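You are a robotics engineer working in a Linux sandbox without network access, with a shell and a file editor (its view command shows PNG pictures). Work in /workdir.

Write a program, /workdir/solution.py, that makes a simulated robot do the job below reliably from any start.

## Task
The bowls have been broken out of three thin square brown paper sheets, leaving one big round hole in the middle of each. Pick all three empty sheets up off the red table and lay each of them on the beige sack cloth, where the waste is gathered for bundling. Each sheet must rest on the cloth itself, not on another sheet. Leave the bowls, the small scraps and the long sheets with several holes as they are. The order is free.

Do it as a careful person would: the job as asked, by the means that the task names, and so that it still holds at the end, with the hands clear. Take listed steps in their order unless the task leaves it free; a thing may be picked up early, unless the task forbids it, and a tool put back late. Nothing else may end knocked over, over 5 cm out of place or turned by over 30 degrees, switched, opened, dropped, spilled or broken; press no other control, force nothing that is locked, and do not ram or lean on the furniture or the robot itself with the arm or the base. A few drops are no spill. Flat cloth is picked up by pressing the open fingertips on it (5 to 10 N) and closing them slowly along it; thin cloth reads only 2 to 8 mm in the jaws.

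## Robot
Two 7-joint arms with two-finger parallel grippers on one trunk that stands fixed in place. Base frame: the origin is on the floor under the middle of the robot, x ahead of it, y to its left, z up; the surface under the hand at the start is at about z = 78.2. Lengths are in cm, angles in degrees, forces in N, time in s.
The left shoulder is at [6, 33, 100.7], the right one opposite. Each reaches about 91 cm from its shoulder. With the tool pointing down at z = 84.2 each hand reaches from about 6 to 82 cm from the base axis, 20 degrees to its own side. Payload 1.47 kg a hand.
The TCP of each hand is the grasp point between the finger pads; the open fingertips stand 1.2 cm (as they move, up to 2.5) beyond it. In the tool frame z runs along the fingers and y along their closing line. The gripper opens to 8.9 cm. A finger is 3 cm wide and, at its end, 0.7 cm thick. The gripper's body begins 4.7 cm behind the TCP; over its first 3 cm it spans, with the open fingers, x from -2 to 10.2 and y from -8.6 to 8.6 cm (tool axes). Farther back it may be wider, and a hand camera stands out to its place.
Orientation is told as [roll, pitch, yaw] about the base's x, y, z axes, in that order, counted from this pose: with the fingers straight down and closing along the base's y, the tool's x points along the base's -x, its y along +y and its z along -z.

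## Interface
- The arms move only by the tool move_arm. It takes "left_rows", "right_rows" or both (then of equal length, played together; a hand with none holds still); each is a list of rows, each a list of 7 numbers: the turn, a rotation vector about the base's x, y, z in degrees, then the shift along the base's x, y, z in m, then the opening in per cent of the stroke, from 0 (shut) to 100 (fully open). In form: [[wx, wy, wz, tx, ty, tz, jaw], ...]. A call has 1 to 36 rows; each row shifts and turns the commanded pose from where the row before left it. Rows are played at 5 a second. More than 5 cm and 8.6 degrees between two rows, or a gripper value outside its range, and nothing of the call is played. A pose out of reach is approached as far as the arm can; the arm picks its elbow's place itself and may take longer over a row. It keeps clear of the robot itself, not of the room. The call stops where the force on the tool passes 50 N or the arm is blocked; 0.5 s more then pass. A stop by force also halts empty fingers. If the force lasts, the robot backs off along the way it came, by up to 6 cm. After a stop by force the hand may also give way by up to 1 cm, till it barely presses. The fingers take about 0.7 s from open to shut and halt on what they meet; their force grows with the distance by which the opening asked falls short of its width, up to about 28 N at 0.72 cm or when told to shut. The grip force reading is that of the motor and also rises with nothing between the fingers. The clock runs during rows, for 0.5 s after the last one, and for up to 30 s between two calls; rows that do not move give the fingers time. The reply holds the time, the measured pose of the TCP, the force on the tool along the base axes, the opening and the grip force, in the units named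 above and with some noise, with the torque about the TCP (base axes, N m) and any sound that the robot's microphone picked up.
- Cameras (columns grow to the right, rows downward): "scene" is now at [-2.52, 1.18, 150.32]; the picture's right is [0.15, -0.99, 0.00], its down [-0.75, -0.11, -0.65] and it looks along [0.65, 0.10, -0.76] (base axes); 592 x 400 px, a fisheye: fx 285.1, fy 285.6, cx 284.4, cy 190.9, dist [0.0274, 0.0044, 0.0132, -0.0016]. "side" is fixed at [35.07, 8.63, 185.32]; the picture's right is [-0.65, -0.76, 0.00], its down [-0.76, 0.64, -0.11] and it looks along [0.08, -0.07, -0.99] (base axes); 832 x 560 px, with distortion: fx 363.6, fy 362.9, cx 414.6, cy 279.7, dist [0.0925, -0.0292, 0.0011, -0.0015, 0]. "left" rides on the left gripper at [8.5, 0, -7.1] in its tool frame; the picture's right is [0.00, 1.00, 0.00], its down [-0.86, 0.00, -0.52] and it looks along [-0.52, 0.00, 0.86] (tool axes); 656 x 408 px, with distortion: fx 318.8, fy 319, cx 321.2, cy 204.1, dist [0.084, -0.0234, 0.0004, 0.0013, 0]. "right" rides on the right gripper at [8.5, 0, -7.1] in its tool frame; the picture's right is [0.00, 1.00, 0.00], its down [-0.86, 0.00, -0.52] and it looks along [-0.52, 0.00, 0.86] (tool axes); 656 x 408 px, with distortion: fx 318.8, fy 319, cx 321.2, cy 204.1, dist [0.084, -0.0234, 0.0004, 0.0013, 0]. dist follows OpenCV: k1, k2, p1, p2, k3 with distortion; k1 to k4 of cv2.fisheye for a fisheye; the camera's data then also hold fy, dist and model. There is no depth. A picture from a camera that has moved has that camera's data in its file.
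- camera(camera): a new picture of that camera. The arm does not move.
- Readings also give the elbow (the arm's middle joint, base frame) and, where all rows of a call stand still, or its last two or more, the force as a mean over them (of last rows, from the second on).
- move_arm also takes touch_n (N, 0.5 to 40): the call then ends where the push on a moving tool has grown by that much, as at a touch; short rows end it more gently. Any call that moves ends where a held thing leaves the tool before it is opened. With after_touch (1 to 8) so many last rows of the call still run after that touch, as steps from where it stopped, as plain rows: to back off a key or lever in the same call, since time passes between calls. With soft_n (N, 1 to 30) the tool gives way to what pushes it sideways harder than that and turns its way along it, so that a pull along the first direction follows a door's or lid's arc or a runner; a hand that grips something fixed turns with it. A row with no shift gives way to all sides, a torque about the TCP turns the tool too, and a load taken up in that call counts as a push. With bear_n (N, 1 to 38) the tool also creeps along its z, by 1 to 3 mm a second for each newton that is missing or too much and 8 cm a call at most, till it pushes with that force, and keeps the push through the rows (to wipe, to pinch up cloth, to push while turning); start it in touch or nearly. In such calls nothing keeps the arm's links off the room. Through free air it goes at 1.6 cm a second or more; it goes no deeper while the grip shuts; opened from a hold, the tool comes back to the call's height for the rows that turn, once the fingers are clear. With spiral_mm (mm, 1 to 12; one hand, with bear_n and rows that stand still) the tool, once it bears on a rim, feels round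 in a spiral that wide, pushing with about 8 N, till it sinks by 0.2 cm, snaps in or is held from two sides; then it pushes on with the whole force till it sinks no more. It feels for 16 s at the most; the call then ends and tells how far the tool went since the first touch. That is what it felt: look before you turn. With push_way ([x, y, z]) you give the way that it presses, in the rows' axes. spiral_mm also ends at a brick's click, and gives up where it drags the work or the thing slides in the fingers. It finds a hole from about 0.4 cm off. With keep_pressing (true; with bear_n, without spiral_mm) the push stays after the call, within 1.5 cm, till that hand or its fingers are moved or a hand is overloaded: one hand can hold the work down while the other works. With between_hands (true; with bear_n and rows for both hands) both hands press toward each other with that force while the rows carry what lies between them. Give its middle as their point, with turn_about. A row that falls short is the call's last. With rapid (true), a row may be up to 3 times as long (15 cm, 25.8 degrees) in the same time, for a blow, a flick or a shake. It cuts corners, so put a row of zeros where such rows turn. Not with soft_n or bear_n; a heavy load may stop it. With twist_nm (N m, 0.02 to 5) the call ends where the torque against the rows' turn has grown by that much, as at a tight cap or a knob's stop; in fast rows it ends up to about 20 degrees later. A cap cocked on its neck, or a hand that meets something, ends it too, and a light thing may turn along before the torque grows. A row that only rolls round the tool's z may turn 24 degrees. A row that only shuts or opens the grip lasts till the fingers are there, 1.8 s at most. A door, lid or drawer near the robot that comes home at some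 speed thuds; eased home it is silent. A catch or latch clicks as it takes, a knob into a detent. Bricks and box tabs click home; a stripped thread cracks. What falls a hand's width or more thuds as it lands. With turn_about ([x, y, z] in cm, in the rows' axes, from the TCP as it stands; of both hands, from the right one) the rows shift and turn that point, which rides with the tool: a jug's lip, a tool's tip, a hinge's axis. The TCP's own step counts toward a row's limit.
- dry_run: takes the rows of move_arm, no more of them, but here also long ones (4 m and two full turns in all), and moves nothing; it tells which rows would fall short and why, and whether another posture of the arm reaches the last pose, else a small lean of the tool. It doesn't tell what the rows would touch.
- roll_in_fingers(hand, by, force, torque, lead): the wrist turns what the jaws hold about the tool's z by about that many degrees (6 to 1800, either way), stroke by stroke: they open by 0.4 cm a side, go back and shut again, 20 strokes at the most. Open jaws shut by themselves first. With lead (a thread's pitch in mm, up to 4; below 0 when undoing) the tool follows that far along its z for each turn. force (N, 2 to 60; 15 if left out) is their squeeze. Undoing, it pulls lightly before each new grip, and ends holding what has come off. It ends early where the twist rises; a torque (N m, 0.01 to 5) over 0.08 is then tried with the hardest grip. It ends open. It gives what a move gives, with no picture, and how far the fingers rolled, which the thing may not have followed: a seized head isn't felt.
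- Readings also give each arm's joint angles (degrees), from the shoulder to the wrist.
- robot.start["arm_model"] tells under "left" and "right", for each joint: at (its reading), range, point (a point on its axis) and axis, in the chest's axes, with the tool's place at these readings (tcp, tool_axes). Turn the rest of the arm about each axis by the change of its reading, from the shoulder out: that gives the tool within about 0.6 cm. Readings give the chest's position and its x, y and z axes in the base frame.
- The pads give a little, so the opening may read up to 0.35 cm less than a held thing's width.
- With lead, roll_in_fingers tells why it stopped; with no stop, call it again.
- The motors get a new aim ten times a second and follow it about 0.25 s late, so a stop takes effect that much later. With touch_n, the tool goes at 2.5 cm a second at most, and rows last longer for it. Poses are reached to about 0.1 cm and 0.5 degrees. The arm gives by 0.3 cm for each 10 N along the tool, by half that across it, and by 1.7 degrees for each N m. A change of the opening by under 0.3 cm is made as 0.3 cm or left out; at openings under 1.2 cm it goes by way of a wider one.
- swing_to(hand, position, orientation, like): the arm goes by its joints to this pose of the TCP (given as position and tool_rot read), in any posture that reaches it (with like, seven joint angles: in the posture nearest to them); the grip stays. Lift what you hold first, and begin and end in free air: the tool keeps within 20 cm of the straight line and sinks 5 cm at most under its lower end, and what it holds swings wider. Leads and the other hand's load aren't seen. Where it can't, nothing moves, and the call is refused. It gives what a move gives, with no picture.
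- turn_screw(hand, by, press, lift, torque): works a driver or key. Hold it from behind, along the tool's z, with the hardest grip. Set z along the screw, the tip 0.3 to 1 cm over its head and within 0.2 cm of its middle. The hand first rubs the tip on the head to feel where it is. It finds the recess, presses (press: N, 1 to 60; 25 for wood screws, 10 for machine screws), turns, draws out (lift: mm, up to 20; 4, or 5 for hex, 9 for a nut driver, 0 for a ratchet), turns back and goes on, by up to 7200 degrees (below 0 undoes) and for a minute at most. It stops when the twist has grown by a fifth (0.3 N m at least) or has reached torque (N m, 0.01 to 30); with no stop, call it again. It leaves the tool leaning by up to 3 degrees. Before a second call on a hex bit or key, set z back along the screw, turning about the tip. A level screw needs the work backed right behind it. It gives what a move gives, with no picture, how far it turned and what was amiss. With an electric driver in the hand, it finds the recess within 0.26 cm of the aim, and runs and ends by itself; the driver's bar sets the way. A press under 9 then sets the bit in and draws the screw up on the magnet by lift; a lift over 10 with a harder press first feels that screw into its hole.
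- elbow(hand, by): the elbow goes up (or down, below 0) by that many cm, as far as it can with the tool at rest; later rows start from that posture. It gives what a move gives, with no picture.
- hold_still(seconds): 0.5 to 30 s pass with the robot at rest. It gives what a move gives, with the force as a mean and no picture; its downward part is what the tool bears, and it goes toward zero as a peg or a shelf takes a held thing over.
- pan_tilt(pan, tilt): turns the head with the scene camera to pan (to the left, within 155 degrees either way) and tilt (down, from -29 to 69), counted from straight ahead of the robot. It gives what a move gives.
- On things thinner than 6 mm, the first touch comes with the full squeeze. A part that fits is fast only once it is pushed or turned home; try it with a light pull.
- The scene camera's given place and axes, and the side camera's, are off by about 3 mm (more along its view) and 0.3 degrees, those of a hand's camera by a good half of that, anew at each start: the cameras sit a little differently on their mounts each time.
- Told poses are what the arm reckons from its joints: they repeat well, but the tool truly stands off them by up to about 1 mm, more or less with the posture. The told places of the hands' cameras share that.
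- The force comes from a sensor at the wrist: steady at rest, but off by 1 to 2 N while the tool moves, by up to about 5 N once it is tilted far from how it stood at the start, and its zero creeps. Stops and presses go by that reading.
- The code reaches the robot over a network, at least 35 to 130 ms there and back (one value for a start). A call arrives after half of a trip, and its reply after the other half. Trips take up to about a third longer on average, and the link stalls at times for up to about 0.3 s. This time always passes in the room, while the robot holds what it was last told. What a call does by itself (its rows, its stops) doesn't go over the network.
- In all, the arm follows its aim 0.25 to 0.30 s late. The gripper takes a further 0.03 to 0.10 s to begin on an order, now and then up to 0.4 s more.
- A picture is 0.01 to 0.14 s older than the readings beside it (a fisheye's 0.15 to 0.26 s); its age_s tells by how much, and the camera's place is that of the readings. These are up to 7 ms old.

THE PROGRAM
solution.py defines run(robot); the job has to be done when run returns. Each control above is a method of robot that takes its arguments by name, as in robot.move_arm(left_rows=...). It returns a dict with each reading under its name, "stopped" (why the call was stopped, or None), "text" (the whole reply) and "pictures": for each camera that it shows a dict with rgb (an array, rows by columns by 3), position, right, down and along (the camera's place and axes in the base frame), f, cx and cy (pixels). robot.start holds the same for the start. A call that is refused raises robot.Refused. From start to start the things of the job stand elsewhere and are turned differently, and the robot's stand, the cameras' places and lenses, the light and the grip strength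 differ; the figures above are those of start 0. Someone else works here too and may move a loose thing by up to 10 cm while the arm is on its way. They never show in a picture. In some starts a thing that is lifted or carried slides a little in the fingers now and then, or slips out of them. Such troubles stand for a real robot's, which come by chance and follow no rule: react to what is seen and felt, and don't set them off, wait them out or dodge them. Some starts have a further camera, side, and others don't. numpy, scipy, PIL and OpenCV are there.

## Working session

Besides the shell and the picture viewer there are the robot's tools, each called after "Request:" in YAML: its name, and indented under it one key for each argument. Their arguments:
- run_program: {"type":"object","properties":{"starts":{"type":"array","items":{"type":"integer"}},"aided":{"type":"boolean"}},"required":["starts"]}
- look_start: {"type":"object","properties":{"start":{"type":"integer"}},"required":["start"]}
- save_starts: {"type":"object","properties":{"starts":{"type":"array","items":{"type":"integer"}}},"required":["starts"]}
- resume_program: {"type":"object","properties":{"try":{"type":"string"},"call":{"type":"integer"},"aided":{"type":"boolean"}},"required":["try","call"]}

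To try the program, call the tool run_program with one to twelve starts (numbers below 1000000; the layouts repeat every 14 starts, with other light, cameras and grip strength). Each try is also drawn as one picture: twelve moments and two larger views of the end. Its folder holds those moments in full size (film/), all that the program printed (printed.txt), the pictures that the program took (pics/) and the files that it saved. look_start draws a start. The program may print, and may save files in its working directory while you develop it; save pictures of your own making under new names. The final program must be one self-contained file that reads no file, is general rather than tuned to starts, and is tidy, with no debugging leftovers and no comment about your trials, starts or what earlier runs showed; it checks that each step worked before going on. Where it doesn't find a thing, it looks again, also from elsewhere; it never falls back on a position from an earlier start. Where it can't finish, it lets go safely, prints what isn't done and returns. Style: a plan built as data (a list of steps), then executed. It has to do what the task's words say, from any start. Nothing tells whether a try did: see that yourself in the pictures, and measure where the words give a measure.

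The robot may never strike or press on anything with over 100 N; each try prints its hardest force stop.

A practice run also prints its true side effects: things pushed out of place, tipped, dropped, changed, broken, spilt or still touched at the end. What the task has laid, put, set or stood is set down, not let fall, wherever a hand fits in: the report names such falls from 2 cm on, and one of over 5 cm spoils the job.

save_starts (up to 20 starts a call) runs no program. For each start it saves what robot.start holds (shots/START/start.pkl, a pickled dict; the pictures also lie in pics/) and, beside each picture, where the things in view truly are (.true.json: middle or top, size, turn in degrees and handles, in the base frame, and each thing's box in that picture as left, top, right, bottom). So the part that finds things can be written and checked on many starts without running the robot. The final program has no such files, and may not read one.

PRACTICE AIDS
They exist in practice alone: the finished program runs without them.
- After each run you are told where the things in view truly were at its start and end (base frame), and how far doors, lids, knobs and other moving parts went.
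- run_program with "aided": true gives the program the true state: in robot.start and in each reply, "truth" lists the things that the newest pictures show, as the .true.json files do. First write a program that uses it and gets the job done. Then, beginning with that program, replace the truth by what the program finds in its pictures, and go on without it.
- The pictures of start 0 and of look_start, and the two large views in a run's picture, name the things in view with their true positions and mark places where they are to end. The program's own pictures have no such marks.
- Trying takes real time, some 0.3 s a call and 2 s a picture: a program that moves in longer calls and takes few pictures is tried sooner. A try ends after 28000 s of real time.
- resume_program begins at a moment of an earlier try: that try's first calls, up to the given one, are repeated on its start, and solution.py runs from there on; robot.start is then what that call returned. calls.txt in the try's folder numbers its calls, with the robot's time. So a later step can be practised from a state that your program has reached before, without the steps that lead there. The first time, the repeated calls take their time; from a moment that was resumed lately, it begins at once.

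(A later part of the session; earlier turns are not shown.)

```bash
cd /workdir/dev; cat p5_job.py; cat p9_debug.py
```

```text
# ---------------------------------------------------------------------------- doing

PARK = {"left": upright([18, 60, 108]), "right": upright([18, -60, 108])}
HEAD_AIMS = [(-6, 48), (14, 48), (-28, 45), (-6, 62)]
SHOW_PLACES = [(15, 2, 0), (8, 10, 12)]     # from the edge, along it, and the hand's azimuth
LOOK_HEIGHT = 19.0          # of the TCP over the table, to measure one sheet
LEG = 24.0                  # the longest single tow
CLOTH_CLEARANCES = (1.6, 1.2, 0.8, 0.5, 0.3)    # of the fingers, so as not to drag the cloth
TABLE_CLEARANCES = (0.1, 0.1)
DRAW_OFF_WITHIN = 2.5       # of the near hem: the hole of such a sheet shows bare table
TWISTS = (0, -6, 6, -12)    # of a laid sheet against the cloth, where the wrist needs it
EMPTY_WIDTH = 0.03          # shut jaws that read less hold nothing
ROUNDS = 12


class Job:
    """What is known of the table, and the steps that a plan is made of."""

    def __init__(self, robot):
        self.arms = Arms(robot)
        self.table = TABLE_GUESS
        self.table_felt = False
        self.edge = None
        self.cloth = None
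        self.laid, self.waiting = [], []
        self.either_side = False    # whether a sheet may lie with its foil side up
        self.sheet = None       # the one being worked on, as last measured
        self.places = []        # where it may be laid
        self.hold = None        # set while it is between the fingers

    # -- looking

    def view(self, camera):
        view = self.arms.view(camera)
        if self.either_side:
            view.accept_foil(self.cloth)
        return view

    def rise(self, hand, opening):
        """Lift an empty hand clear of everything on the table."""
        now = self.arms.pose(hand)
        lift = self.table + LOOK_HEIGHT - 4.0 - now.position[2]
        if lift > 0 or abs(now.opening - opening) > 0.3:
            self.arms.play(hand, [Pose(now.position + max(lift, 0) * UP, now.axes, opening)])

    def hover(self, hand, goal, posture=UPRIGHT_POSTURE):
        """Bring an empty hand to a pose high over the table."""
        self.rise(hand, goal.opening)
        try:
            self.arms.swing(hand, goal, posture)
        except Failed:
            self.arms.move(hand, goal)

    def park(self, hand):
        if not self.arms.is_at(hand, PARK[hand]):
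            self.hover(hand, PARK[hand])

    def aim_head(self, pan, tilt):
        if np.abs(np.subtract(self.arms.reading["head pan, tilt"], (pan, tilt))).max() > 1:
            self.arms.call("pan_tilt", pan=pan, tilt=tilt)
            self.arms.call("hold_still", seconds=0.5)

    def look_from_head(self):
        """Find the edge, the cloth and the sheets, turning the head while any is missing."""
        sheets, cloth = [], None
        area = level([62.0, 0.0, self.table + SHEET_RISE], half=(48, 78))
        for pan, tilt in HEAD_AIMS:
            self.aim_head(pan, tilt)
            view = self.view("scene")
            for sheet in measure_sheets(view, area):
                if all(apart(sheet.centre, known.centre) > 6 for known in sheets):
                    sheets.append(sheet)
            if self.edge is None:
                self.edge = find_edge(view, self.table, -50, 50)
            cloth = cloth or find_cloth(view, self.table + CLOTH_RISE, sheets)
            if len(sheets) >= SHEET_COUNT and cloth and self.edge is not None:
                break
        return sheets, cloth

    def resting_height(self, sheet):
        share = np.mean(self.cloth.depth(sheet.grid(3.0)) > 0)
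        return self.table + SHEET_RISE + min(1.0, 1.5 * share) * (LAID_RISE - SHEET_RISE)

    def resting(self, view, sheet):
        """Move a sheet along the line of sight to the height that the cloth gives it."""
        z, sight = self.resting_height(sheet), sheet.centre - view.position
        return level(view.position + sight * (z - view.position[2]) / sight[2], sheet.yaw)

    def look_at_cloth(self, rough):
        """Measure the cloth with the right hand's camera; returns the sheets on and near it."""
        for back, height in ((22, 40), (30, 34)):
            spot = on_level(rough.world([-back, 0]), self.table + height)
            self.hover("right", watching("right", spot, rough.centre))
            view = self.view("right")
            area = level(on_level(rough.centre, self.table + LAID_RISE), half=(42, 45))
            sheets = measure_sheets(view, area)
            cloth = find_cloth(view, self.table + CLOTH_RISE, sheets, rough)
            if cloth:
                self.cloth = cloth
                return [self.resting(view, sheet) for sheet in sheets]
        raise Failed("the cloth is not where the head saw it")

    def look_round(self):
        """Find everything anew; returns the sheets, but for what lies beyond the cloth."""
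        self.park("left")
        self.park("right")
        sheets, rough = self.look_from_head()
        rough = rough or self.cloth
        if rough is None or self.edge is None:
            raise Failed("the cloth or the table's edge is not to be seen")
        closer = self.look_at_cloth(rough)
        sheets = closer + [s for s in sheets if all(apart(s.centre, c.centre) > 7 for c in closer)]
        return [s for s in sheets if self.cloth.local(s.centre)[0] < self.cloth.half[0] + 2]

    def survey(self):
        """Sort the sheets into laid and waiting ones; one that is missing may have turned over."""
        for either_side in (False, True):
            self.either_side = either_side
            sheets = self.look_round()
            if len(sheets) >= SHEET_COUNT:
                break
        self.laid, self.waiting = sort_sheets(sheets, self.cloth)

    def look_down(self, hand, expected):
        """Measure the sheet, at or on its way to a place, and the table's edge if that is near."""
        spot = on_level(expected - [3, 0, 0], self.table + LOOK_HEIGHT)
        near = apart(spot, SHOULDERS[hand]) < UPRIGHT_REACH
        self.hover(hand, upright(spot) if near else watching(hand, spot + 8 * UP, expected))
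        view = self.view(hand)
        area = level(on_level(expected, self.resting_height(level(expected))), half=(32, 32))
        trail = np.linspace(self.sheet.centre, expected, 12)
        found = [sheet for sheet in measure_sheets(view, area)
                 if min(apart(sheet.centre, spot) for spot in trail) < 4.0]
        if not found:
            raise Failed("the sheet is not where it should be")
        self.sheet, y = self.resting(view, found[0]), expected[1]
        edge = find_edge(view, self.table, y - 25, y + 25)
        if edge is not None and abs(np.polyval(edge - self.edge, y)) < 2.0:
            self.edge = self.edge + [0, np.polyval(edge - self.edge, y)]
        if apart(self.sheet.centre, expected) > 6.0:
            self.look_down(hand, self.sheet.centre)

    def check_sheet(self, hand):
        """Fail unless a close camera still shows paper, and none in the hole, where it was."""
        view = self.view(hand)
        points = self.sheet.grid(0.5).reshape(-1, 3)
        radius = np.linalg.norm(self.sheet.local(points), axis=1)
        paper, light = view.sample(points, view.paper, view.light)
        seen, on_table = light > 90, points[:, 0] > np.polyval(self.edge, points[:, 1]) + 1.0
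        bare = on_table & (self.cloth.depth(points) < -2.0)
        rim = paper[seen & (radius > HOLE_RADIUS + 0.7) & (self.sheet.depth(points) > 0.9)]
        hole = paper[seen & bare & (radius < HOLE_RADIUS - 0.8)]
        if len(rim) < 20 or np.mean(rim > BROWN) < 0.6 or sum(hole > BROWN) > 0.12 * len(hole):
            raise Failed("the sheet has moved")

    # -- planning

    def places_for(self, sheet, twists):
        others = without(sheet, self.laid + self.waiting)
        return [place for place in free_places(self.cloth, others, twists)
                if leaves_room(self.cloth, [*self.laid, place])]

    def make_plan(self):
        """The steps that bring one more sheet to a place of its own on the cloth."""
        astray = [sheet for sheet in self.waiting if self.cloth.depth(sheet.centre) > -2.5]
        if astray:
            return self.plan_shift(astray)
        if not self.waiting:
            raise Failed("a sheet is not to be seen")
        sheet, route = choose_slide(self.waiting, self.laid + self.waiting, self.edge, self.cloth)
        self.places = self.places_for(sheet, TWISTS)
        if not self.places:
            raise Failed("no free place on the cloth")
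        far_left = sheet.centre[1] > 10 and apart(sheet.centre, SHOULDERS["right"]) > 58
        hand, other = ("left", "right") if far_left else ("right", "left")
        return [
            (self.park, {"hand": other}),
            (self.locate, {"hand": hand, "sheet": sheet}),
            *[(self.slide, {"hand": hand, "goal": goal}) for goal in route],
            (self.hang_over, {"hand": hand}),
            (self.park, {"hand": "left"}),
            (self.take, {}),
            (self.inspect, {}),
            (self.lay, {"places": self.places}),
        ]

    def plan_shift(self, astray):
        """The steps for a sheet that came down over the hem, on another or in the way.

        One that is half over the near hem is drawn off it, to be picked up anew.
        """
        options = []
        for sheet in astray:
            inside = self.cloth.local(sheet.centre)[0] + self.cloth.half[0]
            if inside < DRAW_OFF_WITHIN:
                goal = sheet.centre - (inside + 6.0) * heading(self.cloth.yaw)
                options.append((0.0, sheet, goal, TABLE_CLEARANCES))
            others = without(sheet, self.laid + self.waiting)
            places = self.places_for(sheet, [wrap(sheet.yaw - self.cloth.yaw, 90)])
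            nearest = pushed_in(sheet, self.cloth)
            clear = all(nearest.gap(other) > 1.5 for other in others)
            if clear and leaves_room(self.cloth, [*self.laid, nearest]):
                places.append(nearest)
            for place in places:
                cost = apart(sheet.centre, place.centre)
                cost += 40 * crowding(sheet, [place.centre], others)
                options.append((cost, sheet, place.centre, CLOTH_CLEARANCES))
        if not options:
            raise Failed("no free place on the cloth")
        _, sheet, goal, clearances = min(options, key=lambda option: option[0])
        return [
            (self.locate, {"hand": "right", "sheet": sheet}),
            (self.shift, {"goal": goal, "clearances": clearances}),
        ]

    # -- steps

    def locate(self, hand, sheet):
        self.sheet = sheet
        self.look_down(hand, sheet.centre)

    def slide(self, hand, goal):
        """Bring the sheet to a place in short tows, as the fingers may ride over its rim."""
        for _ in range(8):
            distance = apart(self.sheet.centre, goal)
            if distance < 2.0:
                return
            self.tow(hand, self.sheet.centre + (goal - self.sheet.centre) / np.ceil(distance / LEG))
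        raise Failed("the sheet does not follow the fingers")

    def shift(self, goal, clearances):
        """Move a sheet that lies on the cloth, with the fingers as high as will catch it."""
        for clearance in clearances:
            self.tow("right", goal, NEAR_RIM, clearance)
            if apart(self.sheet.centre, goal) < 2.0:
                return
        raise Failed("the sheet does not follow the fingers")

    def tow(self, hand, goal, stance=SHUT, clearance=0.0):
        """Set the fingers in the hole and draw the sheet along."""
        way = heading(bearing(goal - self.sheet.centre))
        start, touch = self.sheet.centre + stance.lead * way, self.table + stance.tip
        axes = towing(hand, start, bearing(way) + stance.turn)
        tips = stance.tip * axes[:, 2]

        def fingers(point, z):
            return Pose(on_level(point - tips, z), axes, stance.opening)

        self.arms.move(hand, fingers(start, touch + 6), fingers(start, touch + 1.2), step=3.0)
        if not self.arms.touch_down(hand, touch - 2.0, touch + 0.2 if self.table_felt else 0.0):
            raise Failed("no table under the fingers")
        z = self.arms.pose(hand).position[2]
        if not clearance:
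            self.check_footing(hand, z - stance.tip)
        stop = goal + stance.lag * way
        step = max(0.25, apart(start, stop) / 33)
        for press in (0.05, 0.0, -0.05):        # less each time that the fingertips dig in
            here, height = self.arms.pose(hand).position + tips, z + clearance - press
            path = [fingers(here, height), fingers(stop, height)]
            if not self.arms.play(hand, path, step=step, touch_n=15.0):
                break
        end = self.arms.pose(hand)
        self.arms.play(hand, [end.shifted(0.2 * UP - way), end.shifted(4 * UP - 2 * way)], step=1.5)
        self.look_down(hand, end.position + tips - stance.lag * way)

    def check_footing(self, hand, height):
        """Fail unless the fingers stand on the table in the hole; a first touch sets its height."""
        self.check_sheet(hand)
        if not self.table_felt:
            self.table, self.table_felt = height, True
        elif height > self.table + 0.4:
            raise Failed("the fingers stand on something")

    def hang_over(self, hand):
        """Draw the sheet square to the edge, far enough to be gripped and not so far as to tip."""
        for _ in range(5):
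            x, y, z = self.sheet.centre
            spot = np.array([np.polyval(self.edge, y) + HOLD_BACK, y, z])
            if abs(x - spot[0]) < 0.9:
                return
            self.tow(hand, spot, SPREAD)
        raise Failed("the sheet does not come to rest at the edge")

    def choose_grip(self):
        """A grip in reach, if possible one with which the hand also gets to the best place."""
        options = grips(self.sheet, self.edge)[:50]
        for place in (self.places[0], None):
            for sheet, hold in options:
                above, before, entry, *lift = grip_path(sheet, hold)
                path = [above, before.shifted(-before.axes[:, 2]), entry, lift[-1]]
                if place:
                    slid = Hold(hold.ahead + 1.0, hold.left, hold.yaw - 5.0)
                    path.append(self.showing(slid, *SHOW_PLACES[0]))
                    path += lay_path(place, slid, self.table)
                if self.arms.can_reach("right", path):
                    return sheet, hold
        raise Failed("the overhang cannot be gripped where it lies")

    def take(self):
        """Put a finger under the overhang, raise it until it lies along the pads, and shut."""
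        ready = on_level([self.sheet.centre[0] + 3, 8.0], self.table + LOOK_HEIGHT)
        self.hover("right", Pose(ready, turn("z", 15) @ lying(ENTRY_PITCH), ENTRY_OPENING),
                   LYING_POSTURE)
        sheet, hold = self.choose_grip()
        above, before, entry, *lift = grip_path(sheet, hold)
        self.arms.move("right", above)
        self.check_sheet("right")
        self.arms.move("right", before, step=2.0)
        self.hold = hold
        self.arms.move("right", entry, step=1.0)
        self.arms.move("right", *lift, step=0.8, step_turn=2.5)
        self.arms.set_jaws("right", 0.0)
        if not self.pinches():
            raise Failed("the fingers shut on nothing")
        inward = level(sheet.centre + [2, 0, 0], sheet.yaw)
        self.carry(hold.tool(inward, self.table + CARRY_HEIGHT, CARRY_PITCH))

    def carry(self, pose):
        self.arms.move("right", pose, step=2.5, step_turn=5.0)

    def showing(self, hold, inward, along, azimuth):
        spot = level([np.polyval(self.edge, along) + inward, along, 0.0], azimuth + hold.yaw)
        return hold.tool(spot, self.table + CARRY_HEIGHT, CARRY_PITCH)

    def inspect(self):
        """Show the sheet to the head's camera, and measure how it lies in the fingers."""
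        self.aim_head(*HEAD_AIMS[0])
        for show_place in SHOW_PLACES:
            self.carry(self.showing(self.hold, *show_place))
            tool = self.arms.pose("right")
            expected, plane = self.hold.sheet(tool), Hold(0.0, 0.0, 0.0).sheet(tool)
            area = Patch(expected.centre, plane.axes, (20, 20))
            for sheet in measure_sheets(self.view("scene"), area):
                if apart(sheet.centre, expected.centre) < 5:
                    self.hold = Hold(*plane.local(sheet.centre),
                                     wrap(bearing(plane.axes.T @ sheet.axes[:, 0]), 90))
                    return
        raise Failed("the sheet is not to be seen in the hand")

    def lay(self, places):
        """Set the far side down, lower the near side on the lower finger, and draw it out."""
        paths = (lay_path(place, self.hold, self.table) for place in places)
        path = next((path for path in paths if self.arms.can_reach("right", path)), None)
        if path is None:
            raise Failed("no free place is in reach")
        over, down, *lowering = path
        self.carry(over)
        self.arms.move("right", down, step=0.7)
        self.arms.set_jaws("right", slack(LAY_PITCH, LAY_PITCH))
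        self.hold = None
        self.arms.follow("right", lowering, step=0.7, step_turn=2.5)
        back = -heading(bearing(down.axes[:, 2]))
        clear = lowering[-1].shifted(5.0 * back + 0.5 * UP)
        self.arms.follow("right", [clear], step=0.6)
        self.arms.follow("right", [clear.shifted(3 * back + 12 * UP)])

    def pinches(self):
        """Whether the fingers are shut, with the sheet still between them."""
        lost = "left the tool" in (self.arms.reading.get("stopped") or "")
        shut = self.arms.opening["right"] == 0
        return shut and not lost and self.arms.width("right") > EMPTY_WIDTH

    def back_out(self):
        """Open the fingers and draw them straight back, as a sheet may still lean on them."""
        self.hold = None
        self.arms.set_jaws("right", ENTRY_OPENING)
        now = self.arms.pose("right")
        length = np.clip(now.position[0] - np.polyval(self.edge, now.position[1]) + 8, 6, 15)
        back = -heading(bearing(now.axes[:, 2]))
        self.arms.play("right", [now.shifted(length * back)], step=1.0)

    def let_go(self):
        """After a failed step: leave no sheet in the air, and lift the hands clear."""
        try:
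            if self.hold and self.pinches():
                held = self.hold.sheet(self.arms.pose("right"))
                self.lay([*self.places, level(held.centre, held.yaw)])
        except Failed as trouble:
            print(f"While setting the sheet down: {trouble}")
        if self.hold:
            self.back_out()
        for hand in ("left", "right"):
            self.rise(hand, self.arms.opening[hand])


def run(robot):
    job = Job(robot)
    for rounds_left in range(ROUNDS, -1, -1):
        try:
            job.survey()
            if len(job.laid) >= SHEET_COUNT:
                print("All three sheets lie on the cloth, side by side.")
                return
            if rounds_left:
                for step, arguments in job.make_plan():
                    step(**arguments)
        except Failed as trouble:
            print(f"Looking again: {trouble}")
            job.let_go()
    print(f"Not done: only {len(job.laid)} of {SHEET_COUNT} sheets lie well on the cloth.")


# ======================= development tracing (not part of the final program)
import functools
def _fmt(v):
    if isinstance(v,Patch):
        t=np.degrees(np.arccos(np.clip(v.axes[2,2],-1,1)))
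        return f'P({v.centre[0]:.1f},{v.centre[1]:.1f},{v.centre[2]:.1f} y{v.yaw:.0f} t{t:.0f}'+(f' h{v.half[0]:.1f},{v.half[1]:.1f}' if v.half[0]!=HALF_SIDE else '')+')'
    if isinstance(v,Hold): return f'H({v.ahead:.1f},{v.left:.1f},{v.yaw:.0f})'
    if isinstance(v,(list,tuple)): return '['+' '.join(map(_fmt,v))+']'
    if isinstance(v,np.ndarray): return str(v.round(2).tolist())
    if isinstance(v,float): return f'{v:.1f}'
    return str(v)
_last={'t':None}
_call=Arms.call
def _c(self,control,**a):
    try: r=_call(self,control,**a)
    except Failed as e:
        print('      REFUSED',str(e)[:250]); raise
    if control=='camera' and 'truth' in r:
        s=sorted({(tuple(t['centre']),t.get('yaw'),t.get('tilt')) for t in r['truth'] if 'pressed' in t['name']})
        c=[t['centre'] for t in r['truth'] if 'sack' in t['name']][:1]
        if (s,c)!=_last['t']: print('      TRUTH',a['camera'],s,c)
        _last['t']=(s,c)
    if control in('move_arm','swing_to'):
        h=a.get('hand') or ('left' if 'left_rows' in a else 'right')
        st=r['stopped']
        if st and 'changed by as much' in st: st='touch'
        snd=[l for l in r['text'].split('\n') if 'sound' in l.lower() or 'thud' in l.lower() or 'heard' in l.lower()]
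        near=[t for t in r.get('truth',[]) if 'pressed' in t['name'] and apart(t['centre'],r[h+'_position'])<16]
        snd=snd+[f"{t['centre']} {t.get('yaw')} {t.get('tilt')}" for t in near[:1]]
        print(f"      . {r['clock']} {h[0]}{'S' if control=='swing_to' else ''} {r[h+'_position']} {r[h+'_tool_rot']} F{r[h+'_force']} w{r[h+'_gripper_width']} q{[round(x) for x in r[h+'_joint angles']]} {st or ''} {snd or ''}")
    if control=='dry_run': _last['dry']=_last.get('dry',0)+1
    return r
Arms.call=_c
def _wrap(name):
    f=getattr(Job,name)
    @functools.wraps(f)
    def g(self,*a,**k):
        r=f(self,*a,**k)
        if name=='look_from_head': return r
        extra={'survey':lambda:f'laid {_fmt(self.laid)} waiting {_fmt(self.waiting)} cloth {_fmt(self.cloth)} edge {_fmt(self.edge)} gaps {[round(p.gap(q),1) for i,p in enumerate(self.laid) for q in self.laid[:i]]} margins {[round(self.cloth.margin(p),1) for p in self.laid]}',
               'look_down':lambda:f'{_fmt(self.sheet)} edge {np.polyval(self.edge,10):.2f} table {self.table:.2f}','inspect':lambda:_fmt(self.hold)+_fmt(self.hold.sheet(self.arms.pose('right'))),'take':lambda:_fmt(self.hold)+f" az {bearing(self.arms.pose('right').axes[:,2]):.0f} w {self.arms.width('right')}",'carry':lambda:f"w {self.arms.width('right')}"}.get(name,lambda:'')()
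        print(f"{self.arms.reading['clock']:6.1f} {name} {_fmt([v[:1] if isinstance(v,list) else v for v in k.values()])} -> {'' if r is None or isinstance(r,View) else _fmt(r)} {extra} dry={_last.get('dry',0)}")
        return r
    setattr(Job,name,g)
for _n in TRACED if 'TRACED' in globals() else ('survey','look_from_head','look_down','tow','take','inspect','lay','shift'): _wrap(_n)


_run=run
def run(robot):
    import builtins,io
    buf=[]; real=builtins.print
    def keep(*a,**k):
        s=' '.join(map(str,a)); buf.append(s); real(s)
    globals()['print']=keep
    try: _run(robot)
    finally:
        real(' '*2600)
        for s in [s for s in buf if not s.startswith(' ') and not s[0].isdigit()][-6:]: real(s[:160])
```

```bash
cd /workdir/runs; for d in 045_start*; do echo "== $d"; grep -v '^      \. ' $d/printed.txt | grep -B5 -A3 'Looking again' | cut -c1-260 | head -12; done
```

```text
== 045_start0
 112.4 look_down [] ->  P(36.4,29.1,78.5 y-10 t0) edge 29.45 table 78.24 dry=2
      TRUTH left [((37.2, 11.9, 78.5), -8.0, 0), ((40.8, -17.6, 78.5), 107.0, 0), ((86.5, -35.6, 80.1), 163.0, 5)] [[80.6, -20.9, 78.9]]
 132.1 look_down [] ->  P(37.2,11.9,78.5 y-8 t0) edge 29.41 table 78.24 dry=2
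 132.1 tow [] ->   dry=2
      TRUTH left [((40.8, -17.6, 78.5), 107.0, 0), ((41.8, 8.8, 78.5), -8.0, 0), ((86.5, -35.6, 80.1), 163.0, 5)] [[80.6, -20.9, 78.9]]
Looking again: the sheet has moved
 145.7 survey [] ->  laid [P(86.3,-35.1,80.0 y-17 t0)] waiting [P(40.6,-17.5,78.5 y16 t0) P(41.5,9.1,78.5 y-7 t0)] cloth P(80.7,-20.8,78.7 y-20 t0 h19.9,25.0) edge [-0.0, 29.44] gaps [] margins [0.4] dry=2
 150.7 look_down [] ->  P(41.8,9.1,78.5 y-8 t0) edge 29.41 table 78.24 dry=2
      TRUTH right [((37.4, 12.1, 78.5), -6.0, 0), ((40.8, -17.6, 78.5), 107.0, 0), ((86.5, -35.6, 80.1), 163.0, 5)] [[80.6, -20.9, 78.9]]
--
 323.9 lay [[P(80.3,-8.3,78.7 y-20 t0)]] ->   dry=6
      TRUTH scene [((67.9, -27.7, 80.3), -18.0, 2), ((80.2, -8.8, 80.1), 72.0, 3), ((86.4, -35.6, 79.8), 164.0, 4)] [[80.4, -21.0, 78.8]]
== 045_start1
 111.8 look_down [] ->  P(33.7,31.6,78.5 y15 t0) edge 24.46 table 78.23 dry=4
      TRUTH left [((32.4, 11.9, 78.5), 107.0, 0), ((35.4, -47.0, 78.5), -60.0, 0), ((80.8, -40.5, 80.3), -108.0, 6)] [[75.7, -25.9, 78.9]]
 132.3 look_down [] ->  P(32.3,11.9,78.5 y18 t0) edge 24.45 table 78.23 dry=4
 132.3 tow [] ->   dry=4
      TRUTH left [((35.0, 21.0, 78.5), 112.0, 0), ((35.4, -47.0, 78.5), -60.0, 0), ((80.8, -40.5, 80.3), -108.0, 6)] [[75.7, -25.9, 78.9]]
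Looking again: the sheet has moved
      TRUTH scene [((35.0, 21.1, 78.5), 112.0, 0), ((35.4, -47.0, 78.5), -60.0, 0), ((80.8, -40.5, 80.3), -108.0, 6)] [[75.7, -25.9, 78.9]]
 146.7 survey [] ->  laid [P(79.5,-40.1,80.0 y-17 t0)] waiting [P(35.8,-47.2,78.5 y29 t0) P(35.4,21.4,78.5 y23 t0)] cloth P(75.6,-26.1,78.7 y-20 t0 h20.1,25.0) edge [0.0, 24.44] gaps [] margins [2.5] dry=4
 153.8 look_down [] ->  P(34.9,20.9,78.5 y23 t0) edge 24.49 table 78.23 dry=4
--
 384.1 lay [[P(74.8,-13.3,78.7 y-20 t0)]] ->   dry=18
      TRUTH scene [((60.2, -32.8, 80.6), 74.0, 4), ((74.0, -13.5, 80.2), -106.0, 3), ((80.7, -40.5, 80.0), -108.0, 5)] [[75.5, -26.0, 78.9]]
== 045_start2
      TRUTH scene [((37.0, 16.5, 78.5), 91.0, 0), ((39.5, -6.9, 78.4), -90.0, 0), ((39.7, -38.5, 78.5), -91.0, 0)] [[80.7, -30.9, 79.0]]
  15.5 survey [] ->  laid [] waiting [P(40.2,-38.7,78.5 y-2 t0) P(37.2,16.2,78.5 y1 t0) P(39.9,-7.3,78.5 y-0 t0)] cloth P(80.8,-31.6,78.7 y-20 t0 h20.0,25.0) edge [-0.0, 29.94] gaps [] margins [] dry=0
  24.6 look_down [] ->  P(37.0,16.6,78.5 y1 t0) edge 29.60 table 78.20 dry=0
      TRUTH left [((39.5, -6.9, 78.4), -90.0, 0), ((39.7, -38.5, 78.5), -91.0, 0), ((44.5, 16.6, 78.5), 92.0, 0)] [[80.7, -30.9, 79.0]]
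Looking again: the sheet has moved
  39.6 survey [] ->  laid [] waiting [P(40.2,-38.7,78.5 y-2 t0) P(44.8,16.3,78.5 y2 t0) P(39.9,-7.3,78.5 y-1 t0)] cloth P(80.8,-31.6,78.7 y-20 t0 h20.0,24.9) edge [-0.0, 29.62] gaps [] margins [] dry=0
  48.4 look_down [] ->  P(44.5,16.7,78.5 y2 t0) edge 29.60 table 78.20 dry=0
      TRUTH left [((37.9, 14.0, 78.5), 90.0, 0), ((39.5, -6.9, 78.4), -90.0, 0), ((39.7, -38.5, 78.5), -91.0, 0)] [[80.7, -30.9, 79.0]]
--
 368.4 lay [[P(80.0,-18.9,78.7 y-20 t0)]] ->   dry=6
      TRUTH scene [((66.6, -37.3, 80.6), -107.0, 3), ((79.5, -18.6, 80.2), -108.0, 3), ((85.8, -45.6, 80.0), 73.0, 5)] [[80.5, -31.0, 78.9]]
 378.2 survey [] ->  laid [P(79.5,-18.8,80.0 y-18 t0) P(66.7,-37.7,80.0 y-16 t0) P(85.4,-45.7,80.0 y-13 t0)] waiting [] cloth P(80.5,-31.5,78.7 y-20 t0 h20.4,25.2) edge [-0.0, 29.51] gaps [4.0, 6.5, 2.2] margins [4.5, 0.1, 1.2] dry=6
== 045_start3
  16.3 look_down [] ->  P(40.8,0.1,78.5 y34 t0) edge 29.94 table 78.20 dry=0
      TRUTH right [((37.4, 8.1, 78.4), -59.0, 0), ((39.0, 35.5, 78.5), -35.0, 0), ((41.5, -27.2, 78.5), -46.0, 0)] [[80.7, -25.9, 79.0]]
  35.1 look_down [] ->  P(37.5,7.9,78.5 y31 t0) edge 29.51 table 78.22 dry=0
  35.1 tow [] ->   dry=0
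      TRUTH right [((39.0, 35.5, 78.5), -35.0, 0), ((40.0, 6.5, 78.4), -59.0, 0), ((41.5, -27.2, 78.5), -46.0, 0)] [[80.7, -25.9, 79.0]]
Looking again: the sheet has moved
      TRUTH scene [((39.0, 35.5, 78.5), -35.0, 0), ((40.0, 6.4, 78.4), -59.0, 0), ((41.5, -27.2, 78.5), -46.0, 0)] [[80.7, -25.9, 79.0]]
  49.7 survey [] ->  laid [] waiting [P(39.5,35.6,78.5 y-36 t0) P(41.8,-26.8,78.5 y43 t0) P(40.3,6.6,78.5 y30 t0)] cloth P(80.8,-26.9,78.7 y-19 t0 h20.0,24.9) edge [0.0, 29.51] gaps [] margins [] dry=0
  55.8 look_down [] ->  P(40.0,6.2,78.5 y31 t0) edge 29.50 table 78.22 dry=0
--
 314.9 lay [[P(80.1,-14.2,78.7 y-20 t0)]] ->   dry=6
      TRUTH scene [((67.5, -33.1, 80.4), -110.0, 2), ((79.5, -14.5, 80.3), -108.0, 3), ((86.3, -41.4, 79.8), -107.0, 4)] [[80.5, -26.0, 78.8]]
== 045_start4
== 045_start5
== 045_start6
  20.2 look_down [] ->  P(39.4,20.1,78.5 y0 t0) edge 29.56 table 78.20 dry=0
      TRUTH left [((37.2, 18.0, 78.5), -91.0, 0), ((37.8, -4.3, 78.4), 171.0, 0), ((39.2, -41.3, 78.5), 170.0, 0)] [[80.7, -25.9, 79.0]]
  36.2 look_down [] ->  P(37.3,18.0,78.5 y-1 t0) edge 29.57 table 78.21 dry=0
  36.2 tow [] ->   dry=0
      TRUTH left [((37.8, -4.3, 78.4), 171.0, 0), ((39.2, -41.3, 78.5), 170.0, 0), ((44.7, 20.9, 78.5), -89.0, 0)] [[80.7, -25.9, 79.0]]
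Looking again: the sheet has moved
  51.0 survey [] ->  laid [] waiting [P(39.5,-41.0,78.5 y-10 t0) P(45.0,21.3,78.5 y1 t0) P(37.9,-3.9,78.5 y-10 t0)] cloth P(80.8,-26.0,78.7 y-20 t0 h20.1,25.1) edge [-0.0, 29.6] gaps [] margins [] dry=0
  59.5 look_down [] ->  P(44.8,20.9,78.5 y1 t0) edge 29.57 table 78.21 dry=0
      TRUTH left [((37.8, -4.3, 78.4), 171.0, 0), ((39.1, 17.8, 78.5), -95.0, 0), ((39.2, -41.3, 78.5), 170.0, 0)] [[80.7, -25.9, 79.0]]
--
 364.4 lay [[P(80.2,-13.5,78.7 y-20 t0)]] ->   dry=6
      TRUTH scene [((67.8, -32.7, 80.5), 163.0, 2), ((79.8, -13.9, 80.1), 161.0, 3), ((86.5, -40.9, 79.8), -108.0, 4)] [[80.5, -26.0, 78.8]]
```

```bash
cd /workdir/runs; for d in 045_start*; do echo "== $d"; grep -v '^      \. ' $d/printed.txt | grep -v TRUTH | awk '/look_down/{l=$0} / take /{print l}' | awk '!s[$0]++' | cut -c1-120; done; cat ../dev/hang.py | head -40; cat ../dev/verify.py
```

```text
== 045_start0
  64.5 look_down [] ->  P(33.3,8.1,78.5 y4 t0) edge 29.34 table 78.24 dry=0
 183.5 look_down [] ->  P(32.9,12.6,78.5 y-5 t0) edge 29.41 table 78.24 dry=2
 293.3 look_down [] ->  P(32.3,12.7,78.5 y14 t0) edge 29.38 table 78.24 dry=4
== 045_start1
  65.5 look_down [] ->  P(27.1,10.0,78.5 y10 t0) edge 24.16 table 78.23 dry=0
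 202.9 look_down [] ->  P(27.8,11.7,78.5 y20 t0) edge 24.36 table 78.23 dry=4
 355.2 look_down [] ->  P(27.4,11.9,78.5 y18 t0) edge 24.21 table 78.23 dry=7
== 045_start2
  96.0 look_down [] ->  P(33.0,14.5,78.5 y2 t0) edge 29.58 table 78.22 dry=0
 199.4 look_down [] ->  P(32.8,12.1,78.5 y-7 t0) edge 29.51 table 78.22 dry=2
 338.2 look_down [] ->  P(32.8,12.0,78.5 y5 t0) edge 29.49 table 78.22 dry=4
== 045_start3
  88.2 look_down [] ->  P(33.3,7.5,78.5 y32 t0) edge 29.50 table 78.22 dry=0
 176.0 look_down [] ->  P(32.1,11.4,78.5 y-35 t0) edge 29.19 table 78.22 dry=2
 284.7 look_down [] ->  P(33.2,11.5,78.5 y36 t0) edge 29.47 table 78.22 dry=4
== 045_start4
  55.1 look_down [] ->  P(33.2,13.6,78.5 y10 t0) edge 29.23 table 78.21 dry=0
 156.5 look_down [] ->  P(33.7,11.9,78.5 y-3 t0) edge 29.52 table 78.21 dry=2
 287.1 look_down [] ->  P(33.3,11.8,78.5 y7 t0) edge 29.52 table 78.21 dry=4
== 045_start5
  71.9 look_down [] ->  P(27.5,20.7,78.5 y-8 t0) edge 24.40 table 78.23 dry=0
 171.5 look_down [] ->  P(28.3,11.8,78.5 y-36 t0) edge 24.37 table 78.23 dry=9
 304.8 look_down [] ->  P(28.2,12.2,78.5 y-4 t0) edge 24.36 table 78.23 dry=11
== 045_start6
  93.3 look_down [] ->  P(32.9,17.9,78.5 y-6 t0) edge 29.50 table 78.21 dry=0
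 198.0 look_down [] ->  P(32.7,12.9,78.5 y-8 t0) edge 29.37 table 78.21 dry=2
 333.5 look_down [] ->  P(33.0,12.8,78.5 y9 t0) edge 29.37 table 78.21 dry=4
import re,glob,numpy as np
rows=[]
for d in sorted(glob.glob('../runs/0[2-4]*')):
    if int(d.split('/')[-1][:3])<22: continue
    try: L=open(d+'/printed.txt').read().split('\n')
    except: continue
    edge=None
    for i,l in enumerate(L):
        m=re.search(r'look_down .* edge ([\d.]+)',l)
        if m: edge=float(m.group(1))
        if 'touch [' in l and edge and i+1<len(L):
            P=lambda s:re.match(r"\s+\. ([\d.]+) (\w) \[([^]]*)\] \[([^]]*)\] F\[([^]]*)\].*?\] (\w*) *\['\[([^]]*)\] (\S+) (\S+)'",s)
            a,b=P(l),P(L[i+1])
            if not(a and b) or b.group(6)=='touch': continue
            f=lambda s:np.array([float(v) for v in s.split(',')])
            pa,pb=f(a.group(3)),f(b.group(3))
            if pb[0]>edge or abs(pb[1]-pa[1])>0.6: continue
            sb=f(b.group(7))
            rows.append((sb[0]-pb[0],pb[0]-edge,pb[2]-pa[2],*f(b.group(5)),sb[0]-edge,d.split('/')[-1],b.group(2),b.group(1)))
rows.sort()
print(len(rows))
for r in rows[:22]+rows[-8:]: print('lag %.2f fx-edge %.2f dz %.2f F %.1f %.1f %.1f  sheet-edge %.2f %s %s %s'%r)
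a=np.array([r[:7] for r in rows])
print(np.percentile(a[:,0],[1,5,25,50,75,95]).round(2),np.percentile(a[:,1],[1,25,50,75,99]).round(2))
exec(open('p1_head.py').read()+open('p2_vision.py').read())
import sys
def check(name,sheets,corners):
    S=[level([x,y,80],w) for x,y,w in sheets]
    poly=np.array(corners,np.float32)
    gaps=[round(a.gap(b),1) for i,a in enumerate(S) for b in S[:i]]
    marg=[round(min(cv2.pointPolygonTest(poly,(float(c[0]),float(c[1])),True) for c in s.corners()),1) for s in S]
    share=[round(100*np.mean([cv2.pointPolygonTest(poly,(float(c[0]),float(c[1])),False)>=0 for c in s.grid(0.4).reshape(-1,3)])) for s in S]
    print(name,'gaps',gaps,'corner margins',marg,'% over cloth',share)
exec(open('ends.txt').read())
```

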